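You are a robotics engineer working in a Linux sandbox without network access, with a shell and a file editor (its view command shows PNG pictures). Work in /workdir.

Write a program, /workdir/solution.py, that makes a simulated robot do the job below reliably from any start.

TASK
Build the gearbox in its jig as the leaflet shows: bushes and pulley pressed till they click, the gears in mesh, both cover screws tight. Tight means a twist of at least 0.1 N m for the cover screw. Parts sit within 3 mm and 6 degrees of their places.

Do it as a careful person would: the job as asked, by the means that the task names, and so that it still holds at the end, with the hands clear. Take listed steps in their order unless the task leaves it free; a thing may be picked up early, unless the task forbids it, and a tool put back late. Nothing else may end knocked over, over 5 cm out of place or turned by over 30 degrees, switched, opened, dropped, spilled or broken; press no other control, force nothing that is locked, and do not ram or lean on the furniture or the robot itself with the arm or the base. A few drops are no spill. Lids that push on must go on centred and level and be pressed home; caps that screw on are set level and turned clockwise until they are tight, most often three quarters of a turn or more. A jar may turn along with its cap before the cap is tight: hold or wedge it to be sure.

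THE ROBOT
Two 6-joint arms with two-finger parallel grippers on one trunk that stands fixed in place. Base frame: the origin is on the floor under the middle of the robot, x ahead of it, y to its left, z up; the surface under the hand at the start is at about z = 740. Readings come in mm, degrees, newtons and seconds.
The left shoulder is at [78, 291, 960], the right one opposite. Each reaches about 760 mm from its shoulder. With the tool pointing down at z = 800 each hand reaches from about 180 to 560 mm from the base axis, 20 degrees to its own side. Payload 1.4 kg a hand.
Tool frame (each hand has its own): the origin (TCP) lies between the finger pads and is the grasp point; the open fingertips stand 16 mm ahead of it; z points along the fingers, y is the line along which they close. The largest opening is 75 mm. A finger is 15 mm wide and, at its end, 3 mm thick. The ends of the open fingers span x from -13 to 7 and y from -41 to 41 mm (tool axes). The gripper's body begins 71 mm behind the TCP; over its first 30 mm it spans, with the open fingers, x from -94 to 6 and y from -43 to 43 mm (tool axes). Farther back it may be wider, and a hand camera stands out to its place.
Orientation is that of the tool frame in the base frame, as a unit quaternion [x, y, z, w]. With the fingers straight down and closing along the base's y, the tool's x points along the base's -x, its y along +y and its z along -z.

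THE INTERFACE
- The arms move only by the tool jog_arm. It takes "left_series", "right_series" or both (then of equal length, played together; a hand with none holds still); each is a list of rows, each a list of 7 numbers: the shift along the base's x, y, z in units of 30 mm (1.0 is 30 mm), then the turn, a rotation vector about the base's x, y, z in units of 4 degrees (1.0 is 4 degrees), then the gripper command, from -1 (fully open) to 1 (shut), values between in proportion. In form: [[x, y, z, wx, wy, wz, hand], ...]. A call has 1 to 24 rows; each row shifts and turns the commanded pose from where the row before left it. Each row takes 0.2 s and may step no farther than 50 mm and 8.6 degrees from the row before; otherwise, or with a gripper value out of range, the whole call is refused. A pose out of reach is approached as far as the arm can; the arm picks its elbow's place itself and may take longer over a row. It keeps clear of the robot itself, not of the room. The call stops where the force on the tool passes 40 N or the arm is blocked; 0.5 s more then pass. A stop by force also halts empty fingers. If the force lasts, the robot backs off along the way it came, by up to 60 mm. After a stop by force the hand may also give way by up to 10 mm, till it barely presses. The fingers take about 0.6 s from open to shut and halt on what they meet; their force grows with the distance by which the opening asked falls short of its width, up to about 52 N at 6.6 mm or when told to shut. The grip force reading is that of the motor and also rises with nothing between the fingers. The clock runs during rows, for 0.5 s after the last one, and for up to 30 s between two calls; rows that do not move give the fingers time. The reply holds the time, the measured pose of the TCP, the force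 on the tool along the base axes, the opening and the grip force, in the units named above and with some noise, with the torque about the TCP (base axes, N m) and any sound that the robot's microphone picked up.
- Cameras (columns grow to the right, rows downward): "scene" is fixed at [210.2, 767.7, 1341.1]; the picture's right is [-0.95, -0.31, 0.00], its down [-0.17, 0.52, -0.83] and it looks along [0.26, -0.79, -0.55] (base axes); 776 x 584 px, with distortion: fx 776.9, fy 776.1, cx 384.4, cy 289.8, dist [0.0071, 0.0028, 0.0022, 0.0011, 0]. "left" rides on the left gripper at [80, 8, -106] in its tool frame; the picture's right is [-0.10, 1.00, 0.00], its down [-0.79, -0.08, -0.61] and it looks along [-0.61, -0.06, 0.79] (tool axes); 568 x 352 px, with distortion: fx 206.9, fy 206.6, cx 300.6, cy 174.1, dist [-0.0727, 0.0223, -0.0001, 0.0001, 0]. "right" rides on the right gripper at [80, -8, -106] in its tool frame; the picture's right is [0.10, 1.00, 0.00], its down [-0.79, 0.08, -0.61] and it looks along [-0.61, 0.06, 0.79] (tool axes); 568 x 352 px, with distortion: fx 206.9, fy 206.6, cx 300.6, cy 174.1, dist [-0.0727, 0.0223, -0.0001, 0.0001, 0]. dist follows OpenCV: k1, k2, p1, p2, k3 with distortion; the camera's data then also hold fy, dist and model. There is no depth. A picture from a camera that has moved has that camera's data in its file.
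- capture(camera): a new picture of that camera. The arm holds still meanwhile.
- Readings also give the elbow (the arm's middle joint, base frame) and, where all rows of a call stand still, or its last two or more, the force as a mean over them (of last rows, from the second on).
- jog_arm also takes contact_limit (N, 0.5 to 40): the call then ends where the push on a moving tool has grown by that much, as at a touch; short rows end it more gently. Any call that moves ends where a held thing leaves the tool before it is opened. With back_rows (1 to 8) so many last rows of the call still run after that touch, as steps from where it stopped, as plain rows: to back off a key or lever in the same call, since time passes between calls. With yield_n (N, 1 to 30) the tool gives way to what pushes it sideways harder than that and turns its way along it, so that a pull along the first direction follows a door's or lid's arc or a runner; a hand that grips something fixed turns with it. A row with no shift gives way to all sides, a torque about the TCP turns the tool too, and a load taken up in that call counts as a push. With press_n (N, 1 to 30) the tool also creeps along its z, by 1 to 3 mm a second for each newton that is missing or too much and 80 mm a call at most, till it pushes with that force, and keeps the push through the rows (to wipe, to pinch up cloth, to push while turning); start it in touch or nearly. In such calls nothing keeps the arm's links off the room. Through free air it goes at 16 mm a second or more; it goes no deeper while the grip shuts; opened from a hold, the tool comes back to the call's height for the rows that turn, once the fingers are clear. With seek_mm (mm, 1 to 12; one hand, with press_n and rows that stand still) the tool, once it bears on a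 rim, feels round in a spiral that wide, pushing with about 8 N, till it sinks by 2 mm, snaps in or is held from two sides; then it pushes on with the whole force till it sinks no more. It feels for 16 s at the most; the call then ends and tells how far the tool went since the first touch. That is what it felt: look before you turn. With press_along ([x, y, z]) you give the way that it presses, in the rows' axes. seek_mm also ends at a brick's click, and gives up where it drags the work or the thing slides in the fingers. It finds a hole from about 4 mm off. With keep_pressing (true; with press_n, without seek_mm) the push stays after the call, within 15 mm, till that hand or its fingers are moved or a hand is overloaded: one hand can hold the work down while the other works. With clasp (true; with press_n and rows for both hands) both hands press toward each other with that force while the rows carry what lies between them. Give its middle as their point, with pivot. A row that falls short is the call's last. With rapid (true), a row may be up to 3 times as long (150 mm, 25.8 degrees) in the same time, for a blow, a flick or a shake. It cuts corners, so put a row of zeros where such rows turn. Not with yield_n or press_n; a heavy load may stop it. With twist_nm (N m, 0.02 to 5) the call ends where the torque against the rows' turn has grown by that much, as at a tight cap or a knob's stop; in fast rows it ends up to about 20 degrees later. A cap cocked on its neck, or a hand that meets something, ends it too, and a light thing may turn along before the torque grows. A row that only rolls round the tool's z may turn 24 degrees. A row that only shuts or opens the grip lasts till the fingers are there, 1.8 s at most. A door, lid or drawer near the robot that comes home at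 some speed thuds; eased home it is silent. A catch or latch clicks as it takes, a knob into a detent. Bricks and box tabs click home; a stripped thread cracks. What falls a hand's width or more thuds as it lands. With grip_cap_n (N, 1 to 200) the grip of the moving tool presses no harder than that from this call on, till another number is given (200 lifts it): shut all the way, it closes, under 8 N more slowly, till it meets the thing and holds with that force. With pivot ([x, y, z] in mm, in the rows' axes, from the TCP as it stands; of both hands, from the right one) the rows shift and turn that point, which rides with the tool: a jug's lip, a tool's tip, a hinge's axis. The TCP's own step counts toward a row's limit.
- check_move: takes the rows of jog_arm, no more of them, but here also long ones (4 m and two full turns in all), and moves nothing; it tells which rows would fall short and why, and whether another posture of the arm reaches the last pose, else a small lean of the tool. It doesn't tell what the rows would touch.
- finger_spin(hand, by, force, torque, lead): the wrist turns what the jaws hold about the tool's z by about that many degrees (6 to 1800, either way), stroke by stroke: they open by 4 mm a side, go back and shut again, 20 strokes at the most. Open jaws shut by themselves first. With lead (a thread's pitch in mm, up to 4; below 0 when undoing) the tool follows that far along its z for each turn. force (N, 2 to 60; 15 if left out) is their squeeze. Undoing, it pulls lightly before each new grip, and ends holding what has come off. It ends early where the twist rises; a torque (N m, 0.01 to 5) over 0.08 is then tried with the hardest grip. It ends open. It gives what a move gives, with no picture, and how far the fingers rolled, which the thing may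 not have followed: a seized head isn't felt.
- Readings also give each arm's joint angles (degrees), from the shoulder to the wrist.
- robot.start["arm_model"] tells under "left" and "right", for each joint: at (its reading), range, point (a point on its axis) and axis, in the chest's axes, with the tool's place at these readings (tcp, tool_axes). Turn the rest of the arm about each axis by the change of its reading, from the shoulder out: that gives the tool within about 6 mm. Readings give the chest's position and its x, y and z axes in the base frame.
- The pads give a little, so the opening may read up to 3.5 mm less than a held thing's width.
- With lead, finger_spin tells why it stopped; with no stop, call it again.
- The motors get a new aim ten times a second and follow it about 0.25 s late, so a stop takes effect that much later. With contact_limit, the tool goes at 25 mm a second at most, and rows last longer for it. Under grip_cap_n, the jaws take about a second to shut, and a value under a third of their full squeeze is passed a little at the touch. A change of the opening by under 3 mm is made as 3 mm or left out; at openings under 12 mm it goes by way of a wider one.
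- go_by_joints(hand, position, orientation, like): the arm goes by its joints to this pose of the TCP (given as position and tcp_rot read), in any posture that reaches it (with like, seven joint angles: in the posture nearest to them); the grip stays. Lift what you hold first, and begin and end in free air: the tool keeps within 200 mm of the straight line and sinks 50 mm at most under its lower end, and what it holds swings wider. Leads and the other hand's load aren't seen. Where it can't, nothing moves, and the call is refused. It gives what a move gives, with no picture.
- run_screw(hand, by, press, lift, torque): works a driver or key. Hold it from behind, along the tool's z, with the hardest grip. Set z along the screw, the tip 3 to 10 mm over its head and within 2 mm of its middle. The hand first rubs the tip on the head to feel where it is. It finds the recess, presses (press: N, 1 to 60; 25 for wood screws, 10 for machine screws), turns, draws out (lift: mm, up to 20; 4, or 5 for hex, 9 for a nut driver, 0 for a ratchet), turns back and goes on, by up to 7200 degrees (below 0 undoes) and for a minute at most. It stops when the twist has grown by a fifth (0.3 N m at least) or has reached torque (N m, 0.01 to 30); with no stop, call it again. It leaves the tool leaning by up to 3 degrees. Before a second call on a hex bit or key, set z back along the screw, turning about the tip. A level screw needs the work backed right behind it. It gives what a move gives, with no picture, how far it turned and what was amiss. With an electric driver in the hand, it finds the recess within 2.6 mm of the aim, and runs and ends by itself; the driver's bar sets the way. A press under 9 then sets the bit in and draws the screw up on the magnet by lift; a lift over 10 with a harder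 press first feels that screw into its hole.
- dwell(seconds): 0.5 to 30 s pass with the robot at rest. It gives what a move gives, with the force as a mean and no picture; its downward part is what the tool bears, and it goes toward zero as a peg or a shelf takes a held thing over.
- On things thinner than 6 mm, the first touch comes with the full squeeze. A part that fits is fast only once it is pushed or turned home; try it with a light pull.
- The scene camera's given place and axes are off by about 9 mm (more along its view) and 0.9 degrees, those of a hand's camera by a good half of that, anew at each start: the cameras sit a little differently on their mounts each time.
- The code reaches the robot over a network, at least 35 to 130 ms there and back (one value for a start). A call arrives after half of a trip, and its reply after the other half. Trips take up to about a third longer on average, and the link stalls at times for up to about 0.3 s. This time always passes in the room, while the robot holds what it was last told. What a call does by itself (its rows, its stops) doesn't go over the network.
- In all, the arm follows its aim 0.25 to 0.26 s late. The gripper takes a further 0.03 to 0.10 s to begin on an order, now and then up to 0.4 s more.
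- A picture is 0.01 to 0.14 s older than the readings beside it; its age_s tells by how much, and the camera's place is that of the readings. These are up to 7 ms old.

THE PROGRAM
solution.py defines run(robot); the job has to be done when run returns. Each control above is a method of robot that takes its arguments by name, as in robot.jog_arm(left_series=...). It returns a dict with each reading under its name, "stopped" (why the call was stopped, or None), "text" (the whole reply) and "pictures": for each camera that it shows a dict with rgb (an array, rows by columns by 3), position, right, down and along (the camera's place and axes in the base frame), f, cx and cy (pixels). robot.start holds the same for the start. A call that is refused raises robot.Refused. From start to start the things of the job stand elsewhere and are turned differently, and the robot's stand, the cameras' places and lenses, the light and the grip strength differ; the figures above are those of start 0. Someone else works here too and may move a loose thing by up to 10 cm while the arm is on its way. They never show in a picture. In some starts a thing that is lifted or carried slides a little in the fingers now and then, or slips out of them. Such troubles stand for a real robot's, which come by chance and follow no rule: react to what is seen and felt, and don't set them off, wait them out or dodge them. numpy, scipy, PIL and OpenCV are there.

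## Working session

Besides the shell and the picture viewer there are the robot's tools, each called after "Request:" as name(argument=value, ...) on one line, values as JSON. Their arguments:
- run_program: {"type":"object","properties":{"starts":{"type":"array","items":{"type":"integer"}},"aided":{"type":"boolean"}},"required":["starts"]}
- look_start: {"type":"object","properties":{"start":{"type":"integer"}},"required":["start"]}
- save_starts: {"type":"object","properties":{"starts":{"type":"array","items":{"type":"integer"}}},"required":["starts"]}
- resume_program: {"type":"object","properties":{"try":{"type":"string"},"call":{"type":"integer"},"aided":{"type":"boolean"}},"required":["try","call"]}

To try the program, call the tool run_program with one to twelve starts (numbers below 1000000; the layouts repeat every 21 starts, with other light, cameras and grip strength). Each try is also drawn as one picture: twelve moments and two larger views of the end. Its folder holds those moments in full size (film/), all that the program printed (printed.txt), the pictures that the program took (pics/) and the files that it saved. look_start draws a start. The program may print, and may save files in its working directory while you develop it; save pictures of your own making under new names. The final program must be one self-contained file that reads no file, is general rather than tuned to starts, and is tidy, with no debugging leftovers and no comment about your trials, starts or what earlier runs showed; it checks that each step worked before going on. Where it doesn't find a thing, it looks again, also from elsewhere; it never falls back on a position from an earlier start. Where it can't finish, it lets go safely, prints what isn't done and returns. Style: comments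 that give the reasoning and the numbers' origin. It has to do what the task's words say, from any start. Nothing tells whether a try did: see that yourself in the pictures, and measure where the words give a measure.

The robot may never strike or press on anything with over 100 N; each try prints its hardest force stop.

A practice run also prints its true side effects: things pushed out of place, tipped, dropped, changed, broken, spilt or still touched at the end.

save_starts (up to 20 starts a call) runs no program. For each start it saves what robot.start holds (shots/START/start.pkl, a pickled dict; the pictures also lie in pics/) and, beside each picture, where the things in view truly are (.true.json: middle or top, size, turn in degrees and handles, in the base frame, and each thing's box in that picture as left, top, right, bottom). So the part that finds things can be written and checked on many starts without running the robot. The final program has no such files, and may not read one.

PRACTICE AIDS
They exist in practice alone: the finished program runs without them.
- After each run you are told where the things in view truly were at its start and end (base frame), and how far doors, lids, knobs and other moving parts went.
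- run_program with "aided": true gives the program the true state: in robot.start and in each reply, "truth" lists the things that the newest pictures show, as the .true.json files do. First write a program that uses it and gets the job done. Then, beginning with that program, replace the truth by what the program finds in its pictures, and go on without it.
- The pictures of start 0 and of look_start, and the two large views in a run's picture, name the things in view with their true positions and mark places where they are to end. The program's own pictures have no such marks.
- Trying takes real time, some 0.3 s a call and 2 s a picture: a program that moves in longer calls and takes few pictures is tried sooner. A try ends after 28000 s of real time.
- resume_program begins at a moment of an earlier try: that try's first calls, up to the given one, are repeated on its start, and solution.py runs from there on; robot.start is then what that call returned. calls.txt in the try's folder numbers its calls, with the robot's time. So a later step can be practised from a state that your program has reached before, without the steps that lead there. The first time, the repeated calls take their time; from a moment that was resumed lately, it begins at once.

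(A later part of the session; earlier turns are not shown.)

```bash
cd /workdir; cat src/j_plan.py src/k_hands.py
```

```text
from i_survey import *
# ---------------------------------------------------------------- choosing grasps

# For each part: the width where it is held, and how far above its foot the fingers end, as a rule and at most.
HOLDS = {"case": (59.0, 11.0, 14), "cover": (59.0, 6.0, 14), "bush": (14.1, 7.3, 10), "stepped shaft": (8.0, 32.0, 38),
         "short shaft": (8.0, 30.0, 36), "black shaft": (8.0, 34.0, 50), "cream gear": (20.5, 12.0, 19),
         "pinion": (13.5, 12.0, 20), "spacer": (14.0, 2.0, 5), "blue gear": (16.2, 9.0, 12.5), "pulley": (32.0, 1.5, 9),
         "screw": (9.6, 1.2, 2.5)}
PITCHES = range(-50, 61, 5)


def tool_over(point, yaw, pitch):
    """The tool's pose at which the fingers reach down to `point`, the pads' ends right above it."""
    R = tool_axes(yaw, pitch)
    # A fingertip's two corners are rounded by 3 mm about these points.
    lowest = min(R[2] @ corner for corner in ((4, 0, 13), (-3.8, 0, 13))) - 3
    middle = R @ (np.interp(pitch, (-45, -15, 0, 15, 45), (-8, -2.5, 0, 1.5, 2.5)), 0, 12)
    return pose(np.asarray(point) - [middle[0], middle[1], lowest], R)


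class Grip:
    """A way to hold a part: the tool's pose in the part's frame, the width between the pads, the gap
    beside each pad as the hand comes down, and a cost for what makes it less sure than the best."""

    def __init__(self, T, width, cost, slack=5.0):
        self.T, self.width, self.cost, self.slack = T, width, cost, slack


@functools.cache
def grips(name, makeshift=False):
    """The ways to hold a part. Makeshift ones only serve to fetch it out of a tight or far place."""
    # The finger's edges slope evenly, and the camera sees best, at a pitch of about 15 degrees.
    slant = lambda pitch: ((pitch - 15) / 35) ** 2
    if name in ("case", "cover"):
        across = [Grip(tool_over((x, 0, height), 0, pitch), 59.0, slant(pitch) / 2 + (x / 30) ** 2 + extra)
                  for pitch in PITCHES for x in range(-60, 61, 15)
                  for height, extra in ((HOLDS[name][1], 0), (14, 1))[:2 if pitch > 45 else 1]]
        by_end_wall = [Grip(tool_over((65 * end, 0, 11), 90, pitch), 14.0, 2 + slant(pitch)) for pitch in PITCHES for end in (-1, 1)]
        return across + by_end_wall if name == "case" else across
    variants = [(0, 0, 5)] + makeshift * [(0, 0, 2.5), (-4, 0, 2.5), (4, 0, 2.5), (0, 1, 2.5), (-4, 1, 2.5), (4, 1, 2.5)]
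    width, height, highest = HOLDS[name]
    found = []
    for pitch, (aside, high, slack) in itertools.product(PITCHES, variants):
        cost = slant(pitch) + abs(aside) / 2 + 2 * high + (5 - slack) / 2
        if name == "screw":
            # Standing a screw up adds 85 degrees to the pitch, so it is best taken at -30. One that lies
            # across the arm's reach can be fetched by its two ends.
            cost += 0 if makeshift else ((pitch + 30) / 12) ** 2 - slant(pitch)
            found += [Grip(inverse(lying(0, 0, 0)) @ tool_over((31.5 + aside / 2, 0, TABLE + (height, highest)[high]), yaw, pitch),
                           width, cost / 2, slack) for yaw in (0, 180)]
            if makeshift and not aside and not high:
                found += [Grip(inverse(lying(0, 0, 0)) @ tool_over((16.7, 0, TABLE + 0.8), yaw, pitch), 33.4, cost / 2 + 2, slack)
                          for yaw in (90, 270)]
        elif pitch >= -25:
            found.append(Grip(tool_over((aside, 0, (height, highest)[high]), 0, pitch), width, cost, slack))
    return found


def likenesses(name, T):
    """The poses in which a part at T looks the same and can be held in the same way."""
    step = 180 if name in ("case", "cover") else 360 if lean(T) > 45 else 10
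    return np.array([T @ upright(0, 0, 0, yaw) for yaw in range(0, 360, step)])


class Stop:
    """A pose at which a hand takes or leaves a part, coming straight down by `rise` mm."""

    def __init__(self, cell, arm, part_T, grip, opening, rise, things, least):
        self.cell, self.arm, self.part_T, self.grip, self.T = cell, arm, part_T, grip, part_T @ grip.T
        self.opening, self.rise, self.things, self.least = opening, rise, things, least

    def room(self):
        # The fingertips come close to whatever the part stands on, so the lowest pose counts less.
        room = self.cell.clearance(self.arm, self.T, self.opening, self.things)
        room = room + 8 if room > 0 else -1
        for height in (5, *np.arange(15, self.rise + 6, 12)) if room > 0 else ():
            room = min(room, self.cell.clearance(self.arm, shifted(self.T, height * UP), self.opening, self.things))
        return room

    @property
    def cost(self):
        return np.inf if self.room < 1.0 else self.least + 6 / self.room


def strain(arm, T, rise):
    """How awkward tool poses are for the arm: a nearly stretched arm is unsteady, and a wrist far
    round leaves no room to correct."""
    both = np.array([T, T])
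    both[1, :, 2, 3] += rise
    joints, spare = joints_for(arm.side, inverse(arm.calibration.base) @ both)
    joints = joints - arm.calibration.values[0]
    spare = np.minimum(spare + 1.5, np.minimum(joints - LOWEST, HIGHEST - joints).min(-1)).min(0)
    return np.where(spare < 2, np.inf, 12 / np.maximum(spare, 2) + (joints[0, :, 4] / 70) ** 2 + (joints[0, :, 5] / 130) ** 2)


def cheapest(candidates):
    """The best of some stops, without working out the room of those that can't win."""
    best, lowest = None, np.inf
    for stop in candidates:
        if stop.least + 0.8 >= lowest:
            break
        if stop.cost < lowest:
            best, lowest = stop, stop.cost
    return best


class Planner:
    """Works out how to bring one part to its place: in one go, or by way of a rest on the bench,
    where it is taken again with another grip or by the other hand."""

    def __init__(self, cell, part, things=None):
        self.cell, self.part, self.known = cell, part, {}
        self.things = [thing for thing in things or cell.things if thing is not part]
        self.lift = 25 if part.name in RACK else 20         # a shaft stands 14 mm deep in the rack

    def stops(self, arm, grip, T, slack, rise):
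        """The reachable stops for a grip on the part at T, the least awkward first."""
        key = arm.side, id(grip), T.tobytes(), slack, rise
            poses = likenesses(self.part.name, T)
            least = strain(arm, poses @ grip.T, rise)
            self.known[key] = [Stop(self.cell, arm, poses[n], grip, min(75, grip.width + 2 * slack), rise, self.things, least[n])
                               for n in np.argsort(least) if least[n] < np.inf]

    def leg(self, start, goal, rises, makeshift=False, limit=np.inf):
        """The best way to take the part at `start` and leave it at `goal`: its cost and the two stops."""
        pairs = []
        for arm, grip in itertools.product(self.cell.arms.values(), grips(self.part.name, makeshift)):
            picks = self.stops(arm, grip, start, grip.slack, rises[0])
            places = picks and self.stops(arm, grip, goal, 3.0, rises[1])
            if places:
                pairs.append((grip.cost + picks[0].least + places[0].least, grip, picks, places))
        best = limit, None, None
        for least, grip, picks, places in sorted(pairs, key=lambda pair: pair[0]):
            if least + 1.5 >= best[0]:
                break
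            place = cheapest(places)
            pick = place and cheapest(picks)
            if pick and grip.cost + pick.cost + place.cost < best[0]:
                best = grip.cost + pick.cost + place.cost, pick, place
        return best

    def rests(self):
        """Free places on the bench for the part, those with most room and nearest to an arm first."""
        name, jig = self.part.name, self.cell.jig
        spots = jig + np.array(list(itertools.product(range(-205, 60, 15), range(-165, 290, 15), [0])))
        others = [thing for thing in self.things if thing.name != "bench"]
        room = np.min([gap_to(spots + 5 * UP, thing, 90) for thing in others], axis=0)
        out = np.min([norm((spots - base)[:, :2]) for base in BASES.values()], axis=0)
        rank, chosen = np.maximum(np.abs(out - 390), 40) / 4 - np.minimum(room, 70), []
        for n in np.argsort(rank):
            if room[n] > min(self.part.reach, 30) + 12 and all(norm(spots[n] - other) > 50 for other in chosen):
                chosen.append(spots[n])
        for spot in chosen[:14]:
            for yaw in range(0, 360, 30) if name == "screw" else range(0, 180, 15) if name in ("case", "cover") else [0]:
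                T = lying(*(spot - 20 * circle(np.radians(yaw)))[:2], yaw) if name == "screw" else upright(*spot, yaw)
                skin = apply(T, self.part.skin)
                if (skin[:, :2] > jig[:2] - [225, 900]).all() and skin[:, 1].max() < jig[1] + 300 \
                        and min(gap_to(skin, thing).min() for thing in others) > 10:
                    yield T

    def can_take(self):
        return any(cheapest(self.stops(arm, grip, self.part.T, grip.slack, self.lift))
                   for grip in grips(self.part.name, True) for arm in self.cell.arms.values())

    def to_rest(self, goal, rise, limit=np.inf, later=None):
        """The two stops of a carry to a rest from which `goal` is reached at a cost under `limit`.
        `later` is the planner for the bench as it will be by then."""
        best = None, None
        for rest in self.rests():
            onward = (later or self).leg(rest, goal, (self.lift, rise), limit=limit - 2)
            if onward[1]:
                cost, pick, place = self.leg(self.part.T, rest, (self.lift, 15), True, limit - onward[0])
                if pick:
                    limit, best = cost + onward[0], (pick, place)
        return best

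    def first_leg(self, goal, rise):
        """The two stops of the first carry toward `goal`, and whether that ends at the goal."""
        cost, pick, place = self.leg(self.part.T, goal, (self.lift, rise))
        # A rest on the way costs time and one more grasp, and a shaft won't stand on the bench.
        if cost > 10 and self.part.name not in RACK:
            detour = self.to_rest(goal, rise, cost - 6)
            if detour[0]:
                return *detour, False
        if not pick:
            raise Failed(f"no hand can bring the {self.part.name} to its place")
        return pick, place, True
from j_plan import *
# ---------------------------------------------------------------- taking, holding and putting down

# Where to try a part that misses its hole: the chamfers catch it from about a millimetre off.
SEARCH = np.vstack([np.zeros((2, 3)), 1.2 * circle(np.radians([0, 180, 60, 240, 120, 300])),
                    2.3 * circle(np.radians(np.arange(12) * 150))])


class Hands(Survey):
    """Takes parts and brings them to where they are wanted."""

    def locate(self, part, view, doubt=0.0):
        """Refine where a part lies, from a new view; with a `doubt` in mm, search that far first."""
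        part.sightings = ([] if doubt else part.sightings[-3:]) + [(view, self.scene(view))]
        before = part.T
        share, seen = self.fit_outline(part, part.sightings, doubt), part.T
        self.tell("locate", part.name, round(share, 2), step_between(before, part.T))
        if part.name == "screw" and doubt:
            # From afar its head is easily taken for its tip.
            part.T = lying(*apply(seen, (0, 0, 33.3))[:2], heading(seen[:, 2]) + 180)
            if self.fit_outline(part, part.sightings, doubt) > max(share, MATCH):
                raise Failed("the screw lies the other way round")
        part.T = seen if share > MATCH else before
        if share <= MATCH:
            raise Lost(f"the {part.name} is no longer where it was")

    def take(self, part, stop):
        arm = stop.arm
        self.make_room(arm)
        part.T = stop.part_T
        target = lambda height=0.0: shifted(part.T @ stop.grip.T, height * UP)
        self.travel(arm, target(stop.rise), stop.opening)
        for height in (7, 0):
            view = self.look(arm)
            if part.name not in RACK:
                self.locate(part, view, 6 if height else 0)
            arm.line(target(height), 40 if height else 12, learn=0.5)
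        arm.settle(target(), 1.2, 0.8)
        self.tell("at grasp", step_between(arm.T, target()))
        arm.jog([], 0, rest=7)
        self.tell("opening", arm.opening, stop.grip.width)
        if not -3.5 < arm.opening - stop.grip.width < 1.5:
            raise Lost(f"the fingers did not close on the {part.name}")
        stood, nominal = part.T, inverse(stop.grip.T)
        arm.held, arm.held_at, part.sightings = part, nominal, []
        self.look(arm)
        # The pads centre the part and square it to them; in their plane it stays as it stood.
        arm.carry(part, nudged(nominal, step_between(nominal, inverse(arm.T) @ stood) * [1, 0, 1, 0, 1, 0]))
        arm.line(shifted(arm.T, stop.rise * UP), 30, learn=0.5)
        self.check_hold(arm)

    def check_hold(self, arm):
        """See how the held part sits in the fingers; it may have slid between the pads."""
        part, arm.held_at = arm.held, arm.taken_at
        if arm.opening < 4:
            raise Lost(f"the {part.name} is no longer in the fingers")
        view = self.look(arm)
        sighting = [(view, self.scene(view))]
        fit = lambda: fit_thing(part, sighting, spread_of(arm.T, (0.6, 0.3, 0.6), (0.3, 0.7, 0.3), part.at - apply(arm.T, (0, 0, 10))))[1]
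        share, seen = fit(), part.T
        arm.held_at = inverse(arm.T) @ seen
        self.tell("in hand", part.name, round(share, 2), step_between(arm.taken_at, arm.held_at), arm.opening, self.truth(part))
        if share < 0.6 and part.name != "screw":
            part.T = arm.T @ arm.taken_at
            seek_thing(part, sighting, 7, range(-16, 17, 4), arm.T[:3, [2, 0, 1]])
            other = fit()
            self.tell("slid?", round(other, 2), step_between(arm.taken_at, inverse(arm.T) @ part.T))
            if other > max(0.55, share + 0.15):
                arm.carry(part, inverse(arm.T) @ part.T)
        arm.place(arm.T)

    def carry(self, part, pick, place):
        """Take a part at one stop and hold it above the other."""
        self.tell("=====", part.name, self.describe(pick), "->", self.describe(place))
        self.take(part, pick)
        self.travel(pick.arm, shifted(place.part_T @ inverse(pick.arm.held_at), place.rise * UP))
        self.check_hold(pick.arm)

    def hover(self, arm, goal, height, within=0.5):
        """Hold the part `height` above the pose `goal`, by sight."""
        self.lower(arm, goal, height, 30, learn=0.5)
        self.check_hold(arm)
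        arm.settle(shifted(goal @ inverse(arm.held_at), height * UP), within)
        self.tell("hover", step_between(arm.held.T, shifted(goal, height * UP)))

    def lower(self, arm, goal, height, speed=12, **options):
        """Send the held part straight to `height` above `goal`; gives the height that it got to."""
        arm.line(shifted(goal @ inverse(arm.held_at), height * UP), speed, **options)
        return arm.held.at[2] - goal[2, 3]

    def thread(self, arm, goal, mouth, force):
        """Start the held part into its hole, or onto its shaft, which it meets `mouth` mm above `goal`.

        The arm is too soft to slide a part about, so it sets it down, bears on it to let the chamfers
        guide it, and lifts it to try again a little aside. Gives the goal as it was found."""
        for number, aside in enumerate(SEARCH):
            aim = shifted(goal, aside)
            if number % 4 == 0:
                self.hover(arm, aim, mouth + 3)
            else:
                self.lower(arm, aim, mouth + 3, learn=0.2)
                arm.settle(shifted(aim @ inverse(arm.held_at), (mouth + 2.5) * UP), 0.6, 1.2, 2)
            height = self.lower(arm, aim, mouth - 4.5, 10)
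            self.tell("try", number, aside[:2], arm.held.at - goal[:3, 3])
            for _ in range(2):
                if height > mouth - 3.2:
                    arm.push(-force / 2 * UP, arm.held_at[:3, 3], 2)
                    height = arm.held.at[2] - goal[2, 3]
                    self.tell("  pushed", arm.held.at - goal[:3, 3], arm.force)
            if height < mouth - 3.2:
                return shifted(goal, (arm.held.at - goal[:3, 3]) * [0.5, 0.5, 0])
            self.lower(arm, aim, mouth + 3, 20)
        raise Failed(f"the {arm.held.name} would not go in")

    def let_go(self, arm, at, rise):
        """Open a little, leaving the part at the pose `at`, and go straight up."""
        arm.held.T = at
        arm.carry(None)
        arm.jog([], arm.opening + 8, rest=5)
        arm.line(shifted(arm.T, rise * UP), 30, learn=0.3)

    def set_down(self, place):
        self.hover(place.arm, place.part_T, 4, 1.0)
        self.lower(place.arm, place.part_T, -1.5)
        self.let_go(place.arm, place.part_T, place.rise)

    def bring(self, part, goal, rise):
        """Carry a part to `rise` mm above `goal`, by way of a rest if need be. Gives the stop there."""
        for _ in range(4):
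            pick, place, final = Planner(self, part).first_leg(goal, rise)
            self.carry(part, pick, place)
            if final:
                return place
            self.set_down(place)
        raise Failed(f"the {part.name} gets no nearer to its place")

    def press_home(self, arm, top, opening):
        """Press on the point `top` with the fingertips till the snap is heard. The kit's push fits take up to 25 N."""
        R = arm.T[:3, :3]
        corner = min(((4, 0, 13), (-3.8, 0, 13)), key=lambda corner: R[2] @ corner)
        on_top = pose(top + 3 * UP - R @ corner, R)
        for forces in ((24, 32), (30, 36), (36, 36)):
            arm.line(shifted(on_top, 7 * UP), 30, learn=0.3)
            if "snap" in arm.heard:
                break
            arm.set_opening(opening)
            self.look(arm)
            arm.settle(shifted(on_top, 4 * UP), 0.8, 1.5)
            arm.line(shifted(on_top, -3 * UP), 12)
            self.tell("on top", step_between(on_top, arm.T), arm.force)
            for force in forces:
                if "snap" not in arm.heard:
                    arm.push(-force * UP, corner, 5, and_back=True)
                    self.tell("press", force, step_between(on_top, arm.T), arm.force, arm.heard)
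        arm.line(shifted(on_top, 14 * UP), 30, learn=0.3)
        if "snap" not in arm.heard:
            raise Failed("it did not click")

    def find_again(self, part):
        """Look for a part that is not where it was: near there first, then over the whole bench."""
        self.parts.remove(part)
        near = np.r_[part.at[:2], TABLE]
        self.keep_off = [Thing("part", [box((-130, 130), (-130, 130), (0, 27), UNKNOWN)], pose(near))]
        views = [view for view in (self.peer(near, 240, 70), self.peer(near, 200, 50)) if view]
        low, high = self.jig[:2] + OUR_SIDE
        if self.find_in(views, [part.name], np.maximum(near[:2] - 160, low), np.minimum(near[:2] + 160, high)):
            self.find_parts([part.name])
        self.keep_off = []
        # On its way there it may have pushed others aside.
        for other in self.parts[:-1]:
            seen = [(view, self.things + view.hands) for view in views if view.shows(view.project(other.centre), 20).all()]
            if seen and other.at[2] < TABLE + 3 and norm(other.at - near) < 200:
                before = other.T
                if self.fit_outline(other, seen) < MATCH and self.fit_outline(other, seen, 16) < MATCH:
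                    other.T = before
                self.tell("  neighbour", other.name, step_between(before, other.T))
        self.tell("found again", part.name, near, self.truth(self.parts[-1]))
```

```bash
cd /workdir; cat src/l_job.py dev_run.py; cat sh.py
```

```text
from k_hands import *
# ---------------------------------------------------------------- the job

class Step:
    """One part of the leaflet: its place (y from the jig's middle, foot above the bench) and how far above
    that it first meets its hole or shaft. A gear meets the teeth of its mate `mesh` mm above its place."""

    def __init__(self, name, y, foot, mouth, mesh=0, teeth=0):
        self.name, self.y, self.foot, self.mouth, self.mesh, self.teeth = name, y, foot, mouth, mesh, teeth
        self.rise = max(20, mouth + (16 if name in RACK else 8))

    def goal(self, jig):
        return upright(*(jig + (0, self.y, self.foot)), 90)


# The leaflet's order, with the kit's measures.
LEAFLET = [Step("case", 0, 10, 7), Step("bush", 31.5, 12, 6), Step("bush", 0, 12, 6), Step("bush", -31.5, 12, 6),
           Step("stepped shaft", 31.5, 12, 14), Step("short shaft", 0, 12, 14), Step("black shaft", -31.5, 12, 14),
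           Step("cream gear", 0, 26, 32), Step("pinion", 31.5, 26, 46, 8, 12), Step("spacer", -31.5, 26, 52),
           Step("blue gear", -31.5, 35, 43, 17, 30), Step("cover", 0, 36, 23),
           Step("screw", 65, 29, 30), Step("screw", -65, 29, 30), Step("pulley", 31.5, 60, 12)]
# The fingers can't follow these right down: so far above their places they are let go and drop.
DROP = {"spacer": 8, "screw": 17}
COVER_TOP = TABLE + 59


class Job(Hands):
    """Builds the gearbox."""

    def __init__(self, robot):
        super().__init__(robot)
        self.built = {}                     # the part that each finished step has put in

    def loose(self, name):
        return [part for part in self.parts if part.name == name and part not in self.built.values()]

    def fetch_early(self):
        """Bring forward the parts that the growing gearbox would hide from the hands."""
        for number, step in enumerate(LEAFLET):
            earlier = {other.name for other in LEAFLET[:number]} - {step.name}
            then = [thing for thing in self.things if thing.name not in earlier]
            then += [Part(other.name, other.goal(self.jig)) for other in LEAFLET[:number]]
            for part in self.loose(step.name):
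                later = Planner(self, part, then)
                if step.name not in RACK and not later.can_take():
                    pick, place = Planner(self, part).to_rest(*self.release(step), later=later)
                    self.tell("early", part.name, part.at, pick is not None)
                    if pick:
                        self.carry(part, pick, place)
                        self.set_down(place)

    def release(self, step):
        """The pose at which a step's part is let go, and from how high above that it comes."""
        drop = DROP.get(step.name, 0)
        return shifted(step.goal(self.jig), drop * UP), max(20, step.rise - drop)

    def mesh(self, arm, goal, step):
        """Lower a gear between the teeth of its mate, turning it where tooth meets tooth. Bearing on the mate
        may drag that along, so every other turn is made lifted. Gives the goal turned to suit."""
        self.lower(arm, goal, step.mesh + 2, 25)
        for number in range(14):
            # Steps of 0.38 of a tooth never come back to the same place.
            aim = goal @ upright(0, 0, 0, wrap(0.38 * number, 1) * 360 / step.teeth)
            if arm.calibration.joints_for(aim @ inverse(arm.held_at))[1] < 0.5:
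                continue
            if number % 2 == 0 < number:
                self.lower(arm, arm.held.T, 3)
                self.lower(arm, aim, step.mesh + 2)
            height = self.lower(arm, aim, step.mesh - 6)
            self.tell("mesh", number, round(height, 1), arm.force)
            if height < step.mesh - 3:
                return aim
        raise Failed(f"the {step.name} would not mesh")

    def insert(self, step, part):
        """Bring a part to its place and let go of it there. Gives the arm that did it."""
        place = self.bring(part, *self.release(step))
        arm, drop = place.arm, DROP.get(step.name, 0)
        arm.heard.clear()
        goal = self.thread(arm, place.part_T, step.mouth - drop, 1.2 if step.name == "screw" else 4)
        if step.teeth:
            goal = self.mesh(arm, goal, step)
        pressed = step.name in ("bush", "pulley")
        height = self.lower(arm, goal, 0 if drop or pressed else -3, 20)
        self.tell("down", round(height, 1), arm.force)
        for twist in (1, -1, 2, -2):
            if height > 2 and not drop and not pressed:
                height = self.lower(arm, goal @ upright(0, 0, 0, twist), -3)
                self.tell("wiggle", twist, round(height, 1), arm.force)
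        self.let_go(arm, shifted(place.part_T, -drop * UP), 12 if pressed else place.rise)
        if pressed:
            self.press_home(arm, part.at + (part.high[2] + 1) * UP, 0 if step.name == "bush" else 12)
        return arm

    def measure(self, part, view):
        """How much of a part's outline a view shows about its place, and how high it stands above that."""
        place = part.T
        share = fit_thing(part, [(view, self.scene(view))], spread_of(shift=(0.4, 0.4, 3), turns=(1, 1, 0.3), lever=part.at - part.centre))[1]
        self.tell("measure", part.name, round(share, 2), step_between(place, part.T), self.truth(part))
        height, part.T = part.at[2] - place[2, 3], place
        return share, height

    def strokes(self, screw):
        """The arm and the pitch with which a screw's head can be turned farthest in one stroke, and the yaws of that."""
        head, things, best = np.r_[screw.at[:2], COVER_TOP + 3], self.obstacles(screw), (np.inf,)
        for arm, pitch in itertools.product(self.arms.values(), range(15, 56, 5)):
            yaws = heading(head - BASES[arm.side]) + np.arange(90, -91, -7.5)
            poses = np.array([tool_over(head, yaw, pitch) for yaw in yaws])
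            costs = strain(arm, poses, 20)
            for n in np.flatnonzero(costs < np.inf):
                if self.clearance(arm, poses[n], 18, things) < 2:
                    costs[n] = np.inf
            for first, count in itertools.product(range(len(yaws)), range(5, 24, 2)):
                if first + count <= len(yaws):
                    cost = costs[first:first + count].max() + 48 / (count - 1) + ((pitch - 25) / 15) ** 2
                    best = min(best, (cost, arm, pitch, yaws[first:first + count]), key=lambda plan: plan[0])
        if best[0] == np.inf:
            raise Failed("no hand can turn the screw")
        self.tell("strokes", best[0], best[1].side, best[2], best[3][[0, -1]])
        return best[1:]

    def tighten(self, screw):
        arm, pitch, yaws = self.strokes(screw)
        at = lambda height, yaw: tool_over(np.r_[screw.at[:2], COVER_TOP + height], yaw, pitch)
        along = lambda height, yaws: [arm.calibration.joints_for(at(height, yaw))[0] for yaw in yaws]
        self.make_room(arm)
        self.travel(arm, at(20, yaws[0]), 18)
        seat, proud, tests = screw.T, 6.2, [.1, .1, .15, .2, .25, .3, .4, .5]
        for stroke in range(int(3400 / (yaws[0] - yaws[-1]))):
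            screw.T = shifted(seat, proud * UP)
            if stroke % 3 == 0 or proud < 1:
                self.measure(screw, self.look(arm))
            height = max(proud - 1, 0.3)
            arm.line(at(height + 2, yaws[0]), 20, learn=0.3)
            arm.settle(at(height + 1.5, yaws[0]), 1, 1.5, 2)
            arm.line(at(height, yaws[0]), 8)
            if proud < 2:
                arm.push(-1.5 * UP, rows=2)
            miss = step_between(at(height, yaws[0]), arm.T)[:3]
            arm.jog([], 0, rest=5)
            start, opening = arm.T, arm.opening
            reply = arm.follow(along(height - (1 if stroke < 3 else 0.3), yaws), twist_nm=tests[0])
            done = -step_between(start, arm.T)[5]
            proud = max(0, proud - done / 360)
            self.tell("stroke", stroke, tests[0], miss, opening, arm.opening, "done %.0f proud %.1f" % (done, proud), arm.torque, arm.force)
            if reply["stopped"] and proud < 1:
                tests.pop(0)
            arm.set_opening(18)
            arm.line(shifted(arm.T, 3 * UP), 20)
            if not tests or "crack" in arm.heard:
                break
            arm.follow(along(height + 3.5, np.linspace(yaws[0] - done, yaws[0], int(abs(done) / 7.5) + 2)), learn=0.2)
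        screw.T = seat
        arm.line(shifted(arm.T, 20 * UP))
        self.measure(screw, self.look(arm))

    def do(self, step):
        for attempt in range(4):
            part = min(self.loose(step.name), key=lambda part: norm(part.at - step.goal(self.jig)[:3, 3]))
            try:
                arm = self.insert(step, part)
            except Lost as trouble:
                self.tell("LOST", trouble)
                for arm in self.arms.values():
                    arm.carry(None)
                    if arm.at[2] < TABLE + 130:
                        arm.set_opening(min(75, arm.opening + 10))
                        arm.line(shifted(arm.T, 25 * UP), 30, learn=0.3)
                        self.look(arm)
                self.tell("truth", self.truth(part))
                self.find_again(part)
                continue
            except Failed as trouble:
                self.tell("FAILED", trouble)
                if any(arm.held for arm in self.arms.values()):
                    raise
                continue
            self.measure(part, self.look(arm))
            if step.name == "screw":
                self.tighten(part)
            if step.name == "case":
                self.landmarks.append(part)
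            self.built[step] = part
            return
        raise Failed(f"the {step.name} keeps getting lost")

    def build(self):
        try:
            self.survey()
            for part in self.parts:
                self.tell("found", part.name, self.truth(part))
            self.fetch_early()
            for step in LEAFLET:
                self.do(step)
            print("The gearbox is built.")
        except Failed as trouble:
            print(f"Gave up: {trouble}. Not done:", ", ".join(step.name for step in LEAFLET if step not in self.built))
        for arm in self.arms.values():
            self.park(arm)


def run(robot):
    Job(robot).build()
"""runs the job from src with logging; truth (if aided) is only logged"""
import sys,os,pickle,time,traceback; sys.path.insert(0,'/workdir/src')
from l_job import *
np.set_printoptions(linewidth=220,suppress=True,precision=1)
KIND={'gearbox case':'case','gearbox cover':'cover','flanged bush':'bush','cream double gear':'cream gear','brass pinion':'pinion','gear spacer':'spacer','cover screw':'screw','red pulley':'pulley'}
def log(*a):
    with open('log.txt','a') as f: print(*[round(float(x),2) if isinstance(x,(float,np.floating)) else x for x in a],file=f)
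class Spy:
    def __init__(s,robot): s.r=robot;s.start=robot.start;s.Refused=robot.Refused;s.known={};s.n=0;s.pics=0;s.truth=robot.start.get('truth');s.t=0
    def __getattr__(s,name):
        def f(**k):
            r=getattr(s.r,name)(**k);s.n+=1;s.last=r;s.t=r.get('time_s',s.t)
            if r.get('truth'): s.truth=r['truth']
            if name=='capture': s.pics+=1
            else:
                h=[l for l in r['text'].split('\n') if l.startswith('heard') or 'out of reach' in l]
                if h or r['stopped']: log('  !!',s.n,*h,(r['stopped'] or '')[:110])
            return r
        return f
JIG={0:(540,40),12:(540,40),15:(540,40),1:(590,-10),2:(590,-10),20:(590,-10),3:(540,90),4:(490,90),5:(490,-10),6:(490,40),19:(490,40),7:(590,-60),16:(590,-60),18:(590,-60),8:(490,-60),17:(490,-60),9:(540,-10),11:(540,-10),10:(590,-110),13:(540,-60),14:(540,-110)}
class Dev(Job):
    @property
    def off(s): return s.jig-[*JIG[int(os.getcwd().split('start')[-1])%21],740]
    def tighten(self, screw):
        arm, pitch, yaws = self.strokes(screw)
        at = lambda height, yaw: tool_over(np.r_[screw.at[:2], COVER_TOP + height], yaw, pitch)
        along = lambda height, yaws: [arm.calibration.joints_for(at(height, yaw))[0] for yaw in yaws]
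        self.make_room(arm)
        self.travel(arm, at(20, yaws[0]), 18)
        seat, proud = screw.T, 6.2
        free=[.1,.1,.1,'static',.02,.03,.04,.06];tight=['static',.08,.06,.04,.03,.02,'static',.1]
        for stroke in range(45):
            screw.T = shifted(seat, max(proud,0) * UP)
            if stroke % 4 == 0 or proud < 1: self.measure(screw, self.look(arm))
            test=free.pop(0) if free else tight.pop(0) if proud<-.2 else .1
            height = max(proud - 1, 0.3)
            arm.line(at(height + 2, yaws[0]), 20, learn=0.3)
            arm.settle(at(height + 1.5, yaws[0]), 1, 1.5, 2)
            arm.line(at(height, yaws[0]), 8)
            if proud < 2: arm.push(-1.5 * UP, rows=2)
            miss = step_between(at(height, yaws[0]), arm.T)[:3]
            arm.jog([], 0, rest=5)
            start, opening, t0 = arm.T, arm.opening, arm.torque[2]
            if test=='static':
                c0=arm.command;r0=arm.read;out=[];P=screw.at-arm.at+c0[:3,3]
                for a in (.5,1,1.5,2,2.5,3,4,5,7,10):
                    arm.jog([upright(*P,-a)@pose(-P)@c0]);out.append('%.1f:%.2f/%.2f'%(a,a+step_between(r0,arm.read)[5],arm.torque[2]))
                log('static',*out)
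            else: reply = arm.follow(along(height - (1 if stroke < 3 else 0.3), yaws), twist_nm=test)
            done = -step_between(start, arm.T)[5]
            proud = proud - done / 360
            self.tell("stroke", stroke, test, miss, opening, arm.opening, "done %.1f proud %.1f tz %.2f %.2f lag %.2f grip %s" % (done, proud,t0,arm.torque[2],step_between(arm.command,arm.read)[5],arm.reply[arm.side+'_grasp_force']), arm.force)
            arm.set_opening(18)
            arm.line(shifted(arm.T, 3 * UP), 20)
            if not tight or "crack" in arm.heard: break
            arm.follow(along(height + 3.5, np.linspace(yaws[0] - done, yaws[0], int(abs(done) / 7.5) + 2)), learn=0.2)
        screw.T = seat
        arm.line(shifted(arm.T, 20 * UP))
        self.measure(screw, self.look(arm))
    def tell(s,*a):
        if a[0]=='look' and (a[2] and norm(a[4][:3])<1.5 or a[3]<25): return
        if a[0] in('candidate','fingers'): return
        log(*a,*(['#%d t%.0f cpu%.0f'%(s.robot.n,s.robot.t,time.process_time())] if a[0] in('=====','LOST','strokes','jig') else []))
    def truth(s,p):
        ts=[t for t in s.robot.truth or [] if KIND.get(t['name'],t['name'])==p.name]
        if not ts: return 'est %s'%p.centre
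        t=min(ts,key=lambda t:norm(np.array(t['centre'])+s.off-p.centre))
        return 'true %s tilt %s yaw %s | err %s lean %.1f'%(np.array(t['centre']),t.get('tilt'),t.get('yaw'),p.centre-s.off-t['centre'],lean(p.T))
    def describe(s,st):
        T=st.T;yaw=heading(np.cross(T[:3,1],UP));p=np.degrees(np.arctan2(T[:3,2]@circle(np.radians(yaw)),-T[2,2]))
        return '%s y%d p%d at%s room%.1f least%.1f'%(st.arm.side[0],yaw,round(p),T[:3,3].round(),st.room,st.least)
    def look(s,arm):
        v=super().look(arm)
        with open('log.pkl','ab') as f: pickle.dump(dict(name='%d'%s.robot.n,count=s.robot.pics,pic={k:x for k,x in s.robot.last['pictures'][arm.side].items() if k!='rgb'},side=arm.side,T=v.T,opening=arm.opening,mount=arm.calibration.mount,jig=s.jig,truth=s.robot.truth,held=arm.held and arm.held.name,parts=[(p.name,p.T.copy()) for p in s.parts]),f)
        return v
def run(robot):
    j=Dev(Spy(robot))
    try: j.build()
    except Exception: log(traceback.format_exc());print('EXC')
    log('END calls',j.robot.n,'pics',j.robot.pics,'t',j.robot.t,'cpu',time.process_time(),'MB',__import__('resource').getrusage(0).ru_maxrss//1024)
"""sh.py RUNDIRPREFIX call,call,.. [w] [lines] [cols] : the looks nearest to these calls, with the model's outline -> v/a.png"""
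import sys,glob,pickle; sys.path.insert(0,'/workdir/src')
from l_job import *
from PIL import Image
def looks(run):
    d=glob.glob(f'/workdir/runs/{run}*')[0] if not run.startswith('/') else run;K=[]
    F=sorted([f for f in glob.glob(d+'/pics/*.png') if '/000_' not in f],key=lambda f:int(f.split('/')[-1].split('_')[0]))+[None]*3
    with open(d+'/log.pkl','rb') as f:
        while 1:
            try: k=pickle.load(f);k['dir']=d;k['n']=int(k['name']);k['file']=F[k.get('count',len(K)+1)-1];K.append(k)
            except EOFError: return K
def mk(k):
    p=dict(k['pic']);p['rgb']=np.array(Image.open(k['file']).convert('RGB'));v=View(p,k['side']);v.T=k['T'].copy()
    v.hands=[Thing('h',hand_solids(k['side'],k['opening'],False),v.T@inverse(k['mount']))];return v
def overlay(k,w=200,s=3.2,centre=None,lines=True,gamma=.65):
    v=mk(k);parts=[Part(n,T) for n,T in k['parts']];fx=list(fixtures(k['jig'][:2]).values())
    c=v.project(apply(v.hands[0].T,(0,0,14)) if centre is None else centre)[0] if w<560 else np.array([284,176])
    h=w*.7 if w<560 else 352;off=c-[w/2,h/2]
    im=cv2.warpAffine((255*(v.rgb/255.)**gamma).astype(np.uint8),np.array([[s,0,(.5-off[0])*s-.5],[0,s,(.5-off[1])*s-.5]]),(int(w*s),int(h*s)),flags=cv2.INTER_CUBIC)
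    if lines:
        e=Edges(v,parts+fx[1:4],parts+fx+v.hands,2.5)
        for p in (e.pixels-off+.5)*s-.5: cv2.circle(im,tuple(np.rint(p*16).astype(int)),14,(0,255,255),-1,16,4)
    cv2.putText(im,k['name'],(5,18),0,.6,(255,255,255),2)
    return im
def mont(ims,cols,f='/workdir/v/a.png'):
    ims=ims+[ims[0]*0]*(-len(ims)%cols);Image.fromarray(np.vstack([np.hstack(ims[i:i+cols]) for i in range(0,len(ims),cols)])).save(f)
if __name__=='__main__':
    K=looks(sys.argv[1]);w=float(sys.argv[3]) if len(sys.argv)>3 else 200;cols=int(sys.argv[5]) if len(sys.argv)>5 else 2
    mont([overlay(min(K,key=lambda k:abs(k['n']-n)),w,1300/cols/w,lines=len(sys.argv)<5 or sys.argv[4]=='1') for n in eval('['+sys.argv[2]+']')],cols)
```

```bash
cd /workdir; for s in 3 8 14; do echo "=== $s"; grep -E "=====|FAILED|LOST|found again|early|END|!!|Trace" runs/028_start$s/log.txt | cut -c1-200 | tail -32; done
```

```text
=== 3
===== case l y-94 p20 at[346. 268. 768.] room16.0 least1.0 -> l y-90 p20 at[548.  92. 778.] room16.0 least0.9 #49 t93 cpu12
===== bush l y-14 p35 at[636. 137. 763.] room12.6 least0.3 -> l y-10 p35 at[542. 121. 775.] room6.6 least0.2 #73 t135 cpu13
  !! 104 heard: snap 
===== bush l y-23 p40 at[612.  16. 763.] room9.2 least0.4 -> l y-10 p40 at[542.  90. 775.] room6.5 least0.2 #107 t177 cpu15
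  !! 153 heard: snap 
===== bush l y-41 p35 at[537. -38. 763.] room12.6 least0.3 -> l y-30 p35 at[543.  60. 775.] room6.3 least0.2 #156 t238 cpu16
  !! 183 heard: snap 
===== stepped shaft l y-59 p25 at[ 386. -108.  792.] room14.7 least0.2 -> l y-19 p25 at[544. 122. 800.] room16.3 least0.2 #186 t277 cpu18
===== short shaft l y-50 p30 at[ 420. -108.  790.] room11.0 least0.2 -> l y-30 p30 at[544.  91. 798.] room7.9 least0.2 #210 t308 cpu19
===== black shaft l y-50 p30 at[ 455. -108.  794.] room25.5 least0.3 -> l y-30 p30 at[544.  60. 802.] room12.1 least0.2 #235 t341 cpu21
===== cream gear l y-44 p25 at[430.  -4. 768.] room17.1 least0.2 -> l y-10 p25 at[544.  90. 794.] room5.9 least0.3 #257 t370 cpu22
===== pinion l y-33 p25 at[433. 129. 768.] room17.1 least0.2 -> l y-19 p25 at[544. 122. 794.] room5.9 least0.2 #282 t413 cpu25
===== spacer l y-59 p45 at[ 454. -156.  757.] room7.4 least0.2 -> l y-10 p45 at[541.  59. 791.] room5.8 least0.2 #307 t445 cpu28
===== blue gear l y-47 p25 at[343.  31. 765.] room14.1 least0.2 -> l y-50 p25 at[545.  60. 800.] room6.8 least0.4 #331 t480 cpu30
===== cover l y17 p25 at[479. 291. 762.] room11.1 least0.2 -> l y-90 p25 at[548.  92. 798.] room11.1 least0.9 #360 t520 cpu32
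===== screw l y14 p-25 at[359. 161. 758.] room5.8 least0.5 -> l y-19 p60 at[536. 158. 820.] room12.9 least0.3 #380 t549 cpu34
  !! 448 stopped in row 14 (left hand): the torque grew by the amount asked; the commanded pose is now the measured one
  !! 471 stopped in row 15 (left hand): the torque grew by the amount asked; the commanded pose is now the measured one
  !! 593 stopped in row 9 (left hand): the torque grew by the amount asked; the commanded pose is now the measured one
  !! 614 stopped in row 7 (left hand): the torque grew by the amount asked; the commanded pose is now the measured one
===== screw r y105 p-5 at[ 557. -174.  757.] room2.6 least1.1 -> r y59 p-5 at[340.  16. 757.] room5.7 least0.4 #646 t1068 cpu70
FAILED no clear way for the arm
===== screw r y105 p-5 at[ 557. -174.  757.] room2.6 least1.1 -> r y59 p-5 at[340.  16. 757.] room5.7 least0.4 #647 t1103 cpu101
FAILED no clear way for the arm
===== screw r y105 p-5 at[ 557. -174.  757.] room2.6 least1.1 -> r y59 p-5 at[340.  16. 757.] room5.7 least0.4 #647 t1103 cpu132
FAILED no clear way for the arm
===== screw r y105 p-5 at[ 557. -174.  757.] room2.6 least1.1 -> r y59 p-5 at[340.  16. 757.] room5.7 least0.4 #647 t1103 cpu162
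FAILED no clear way for the arm
END calls 647 pics 132 t 1102.8 cpu 162.92 MB 300
=== 8
===== bush r y13 p20 at[ 412. -187.  764.] room12.3 least0.2 -> r y30 p20 at[490. -52. 776.] room6.3 least0.3 #106 t163 cpu14
  !! 135 heard: snap 
===== bush r y23 p20 at[ 357. -176.  764.] room12.3 least0.3 -> r y30 p20 at[490. -83. 776.] room6.3 least0.2 #141 t206 cpu16
  !! 184 stopped in row 7 (right hand): the arm was blocked (hand on something outside); the commanded pose is now the 
  !! 193 heard: snap stopped in row 7 (right hand): the arm was blocked (hand on something outside); the commanded pose is now the 
===== stepped shaft r y10 p20 at[ 330. -251.  793.] room13.5 least0.3 -> r y30 p20 at[490. -20. 801.] room16.4 least0.4 #195 t273 cpu17
===== short shaft r y0 p20 at[ 364. -250.  791.] room10.6 least0.3 -> r y30 p20 at[490. -52. 799.] room11.7 least0.3 #219 t304 cpu19
===== black shaft r y10 p20 at[ 400. -251.  795.] room24.0 least0.2 -> r y30 p20 at[490. -83. 803.] room13.3 least0.3 #263 t357 cpu21
===== cream gear r y36 p20 at[339. -76. 769.] room17.0 least0.2 -> r y0 p20 at[489. -50. 795.] room6.0 least0.4 #318 t422 cpu23
===== pinion r y11 p30 at[ 476. -204.  768.] room12.9 least0.2 -> r y9 p30 at[488. -20. 794.] room5.8 least0.3 #340 t454 cpu26
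===== spacer r y26 p20 at[ 389. -121.  759.] room7.0 least0.2 -> r y20 p20 at[490. -83. 793.] room5.9 least0.3 #362 t484 cpu29
===== blue gear r y32 p35 at[562.   3. 765.] room9.9 least0.4 -> r y20 p35 at[487. -84. 800.] room6.6 least0.2 #383 t512 cpu30
===== cover r y87 p35 at[435. 148. 762.] room11.3 least0.8 -> r y90 p35 at[492. -56. 798.] room11.3 least0.7 #426 t563 cpu32
===== screw r y25 p10 at[ 301. -218.  758.] room6.1 least0.3 -> r y59 p10 at[311.  44. 758.] room6.2 least0.2 #448 t590 cpu41
FAILED the screw lies the other way round
===== screw r y32 p-25 at[ 330. -201.  758.] room5.8 least0.6 -> r y39 p60 at[482.   6. 820.] room10.4 least0.2 #450 t602 cpu41
  !! 525 stopped in row 5 (left hand): the torque grew by the amount asked; the commanded pose is now the measured one
  !! 534 stopped in row 3 (left hand): the torque grew by the amount asked; the commanded pose is now the measured one
  !! 543 stopped in row 19 (left hand): the torque grew by the amount asked; the commanded pose is now the measured one
  !! 707 stopped in row 4 (left hand): the torque grew by the amount asked; the commanded pose is now the measured one
  !! 718 stopped in row 4 (left hand): the torque grew by the amount asked; the commanded pose is now the measured one
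  !! 729 stopped in row 4 (left hand): the torque grew by the amount asked; the commanded pose is now the measured one
  !! 758 stopped in row 3 (left hand): the torque grew by the amount asked; the commanded pose is now the measured one
===== screw r y57 p-15 at[ 343. -318.  758.] room5.5 least0.5 -> r y-60 p-15 at[ 372. -146.  758.] room5.9 least0.6 #762 t1124 cpu63
FAILED no clear way for the arm
===== screw r y57 p-15 at[ 343. -318.  758.] room5.5 least0.5 -> r y-60 p-15 at[ 372. -146.  758.] room5.9 least0.6 #763 t1144 cpu80
FAILED no clear way for the arm
===== screw r y57 p-15 at[ 343. -318.  758.] room5.5 least0.5 -> r y-60 p-15 at[ 372. -146.  758.] room5.9 least0.6 #763 t1144 cpu96
FAILED no clear way for the arm
===== screw r y57 p-15 at[ 343. -318.  758.] room5.5 least0.5 -> r y-60 p-15 at[ 372. -146.  758.] room5.9 least0.6 #763 t1144 cpu111
FAILED no clear way for the arm
END calls 763 pics 137 t 1144.2 cpu 111.99 MB 302
=== 14
===== case r y79 p20 at[346.  65. 768.] room16.0 least0.3 -> r y90 p20 at[ 518. -119.  778.] room16.0 least0.8 #67 t121 cpu16
===== bush r y26 p25 at[ 391. -131.  764.] room12.4 least0.2 -> r y30 p25 at[515. -87. 776.] room6.4 least0.2 #89 t151 cpu17
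  !! 120 heard: snap 
===== bush r y16 p20 at[ 316. -245.  764.] room12.3 least0.4 -> r y20 p20 at[ 515. -117.  776.] room6.3 least0.3 #123 t192 cpu18
  !! 151 heard: snap 
===== bush r y54 p5 at[ 545. -394.  764.] room2.2 least1.2 -> r y90 p5 at[ 518. -149.  776.] room6.3 least0.9 #154 t229 cpu21
FAILED no clear way for the arm
===== bush r y54 p5 at[ 545. -394.  764.] room2.2 least1.2 -> r y90 p5 at[ 518. -149.  776.] room6.3 least0.9 #155 t236 cpu25
FAILED no clear way for the arm
===== bush r y54 p5 at[ 545. -394.  764.] room2.2 least1.2 -> r y90 p5 at[ 518. -149.  776.] room6.3 least0.9 #155 t236 cpu28
FAILED no clear way for the arm
===== bush r y54 p5 at[ 545. -394.  764.] room2.2 least1.2 -> r y90 p5 at[ 518. -149.  776.] room6.3 least0.9 #155 t236 cpu31
FAILED no clear way for the arm
END calls 155 pics 54 t 235.8 cpu 31.68 MB 301
```

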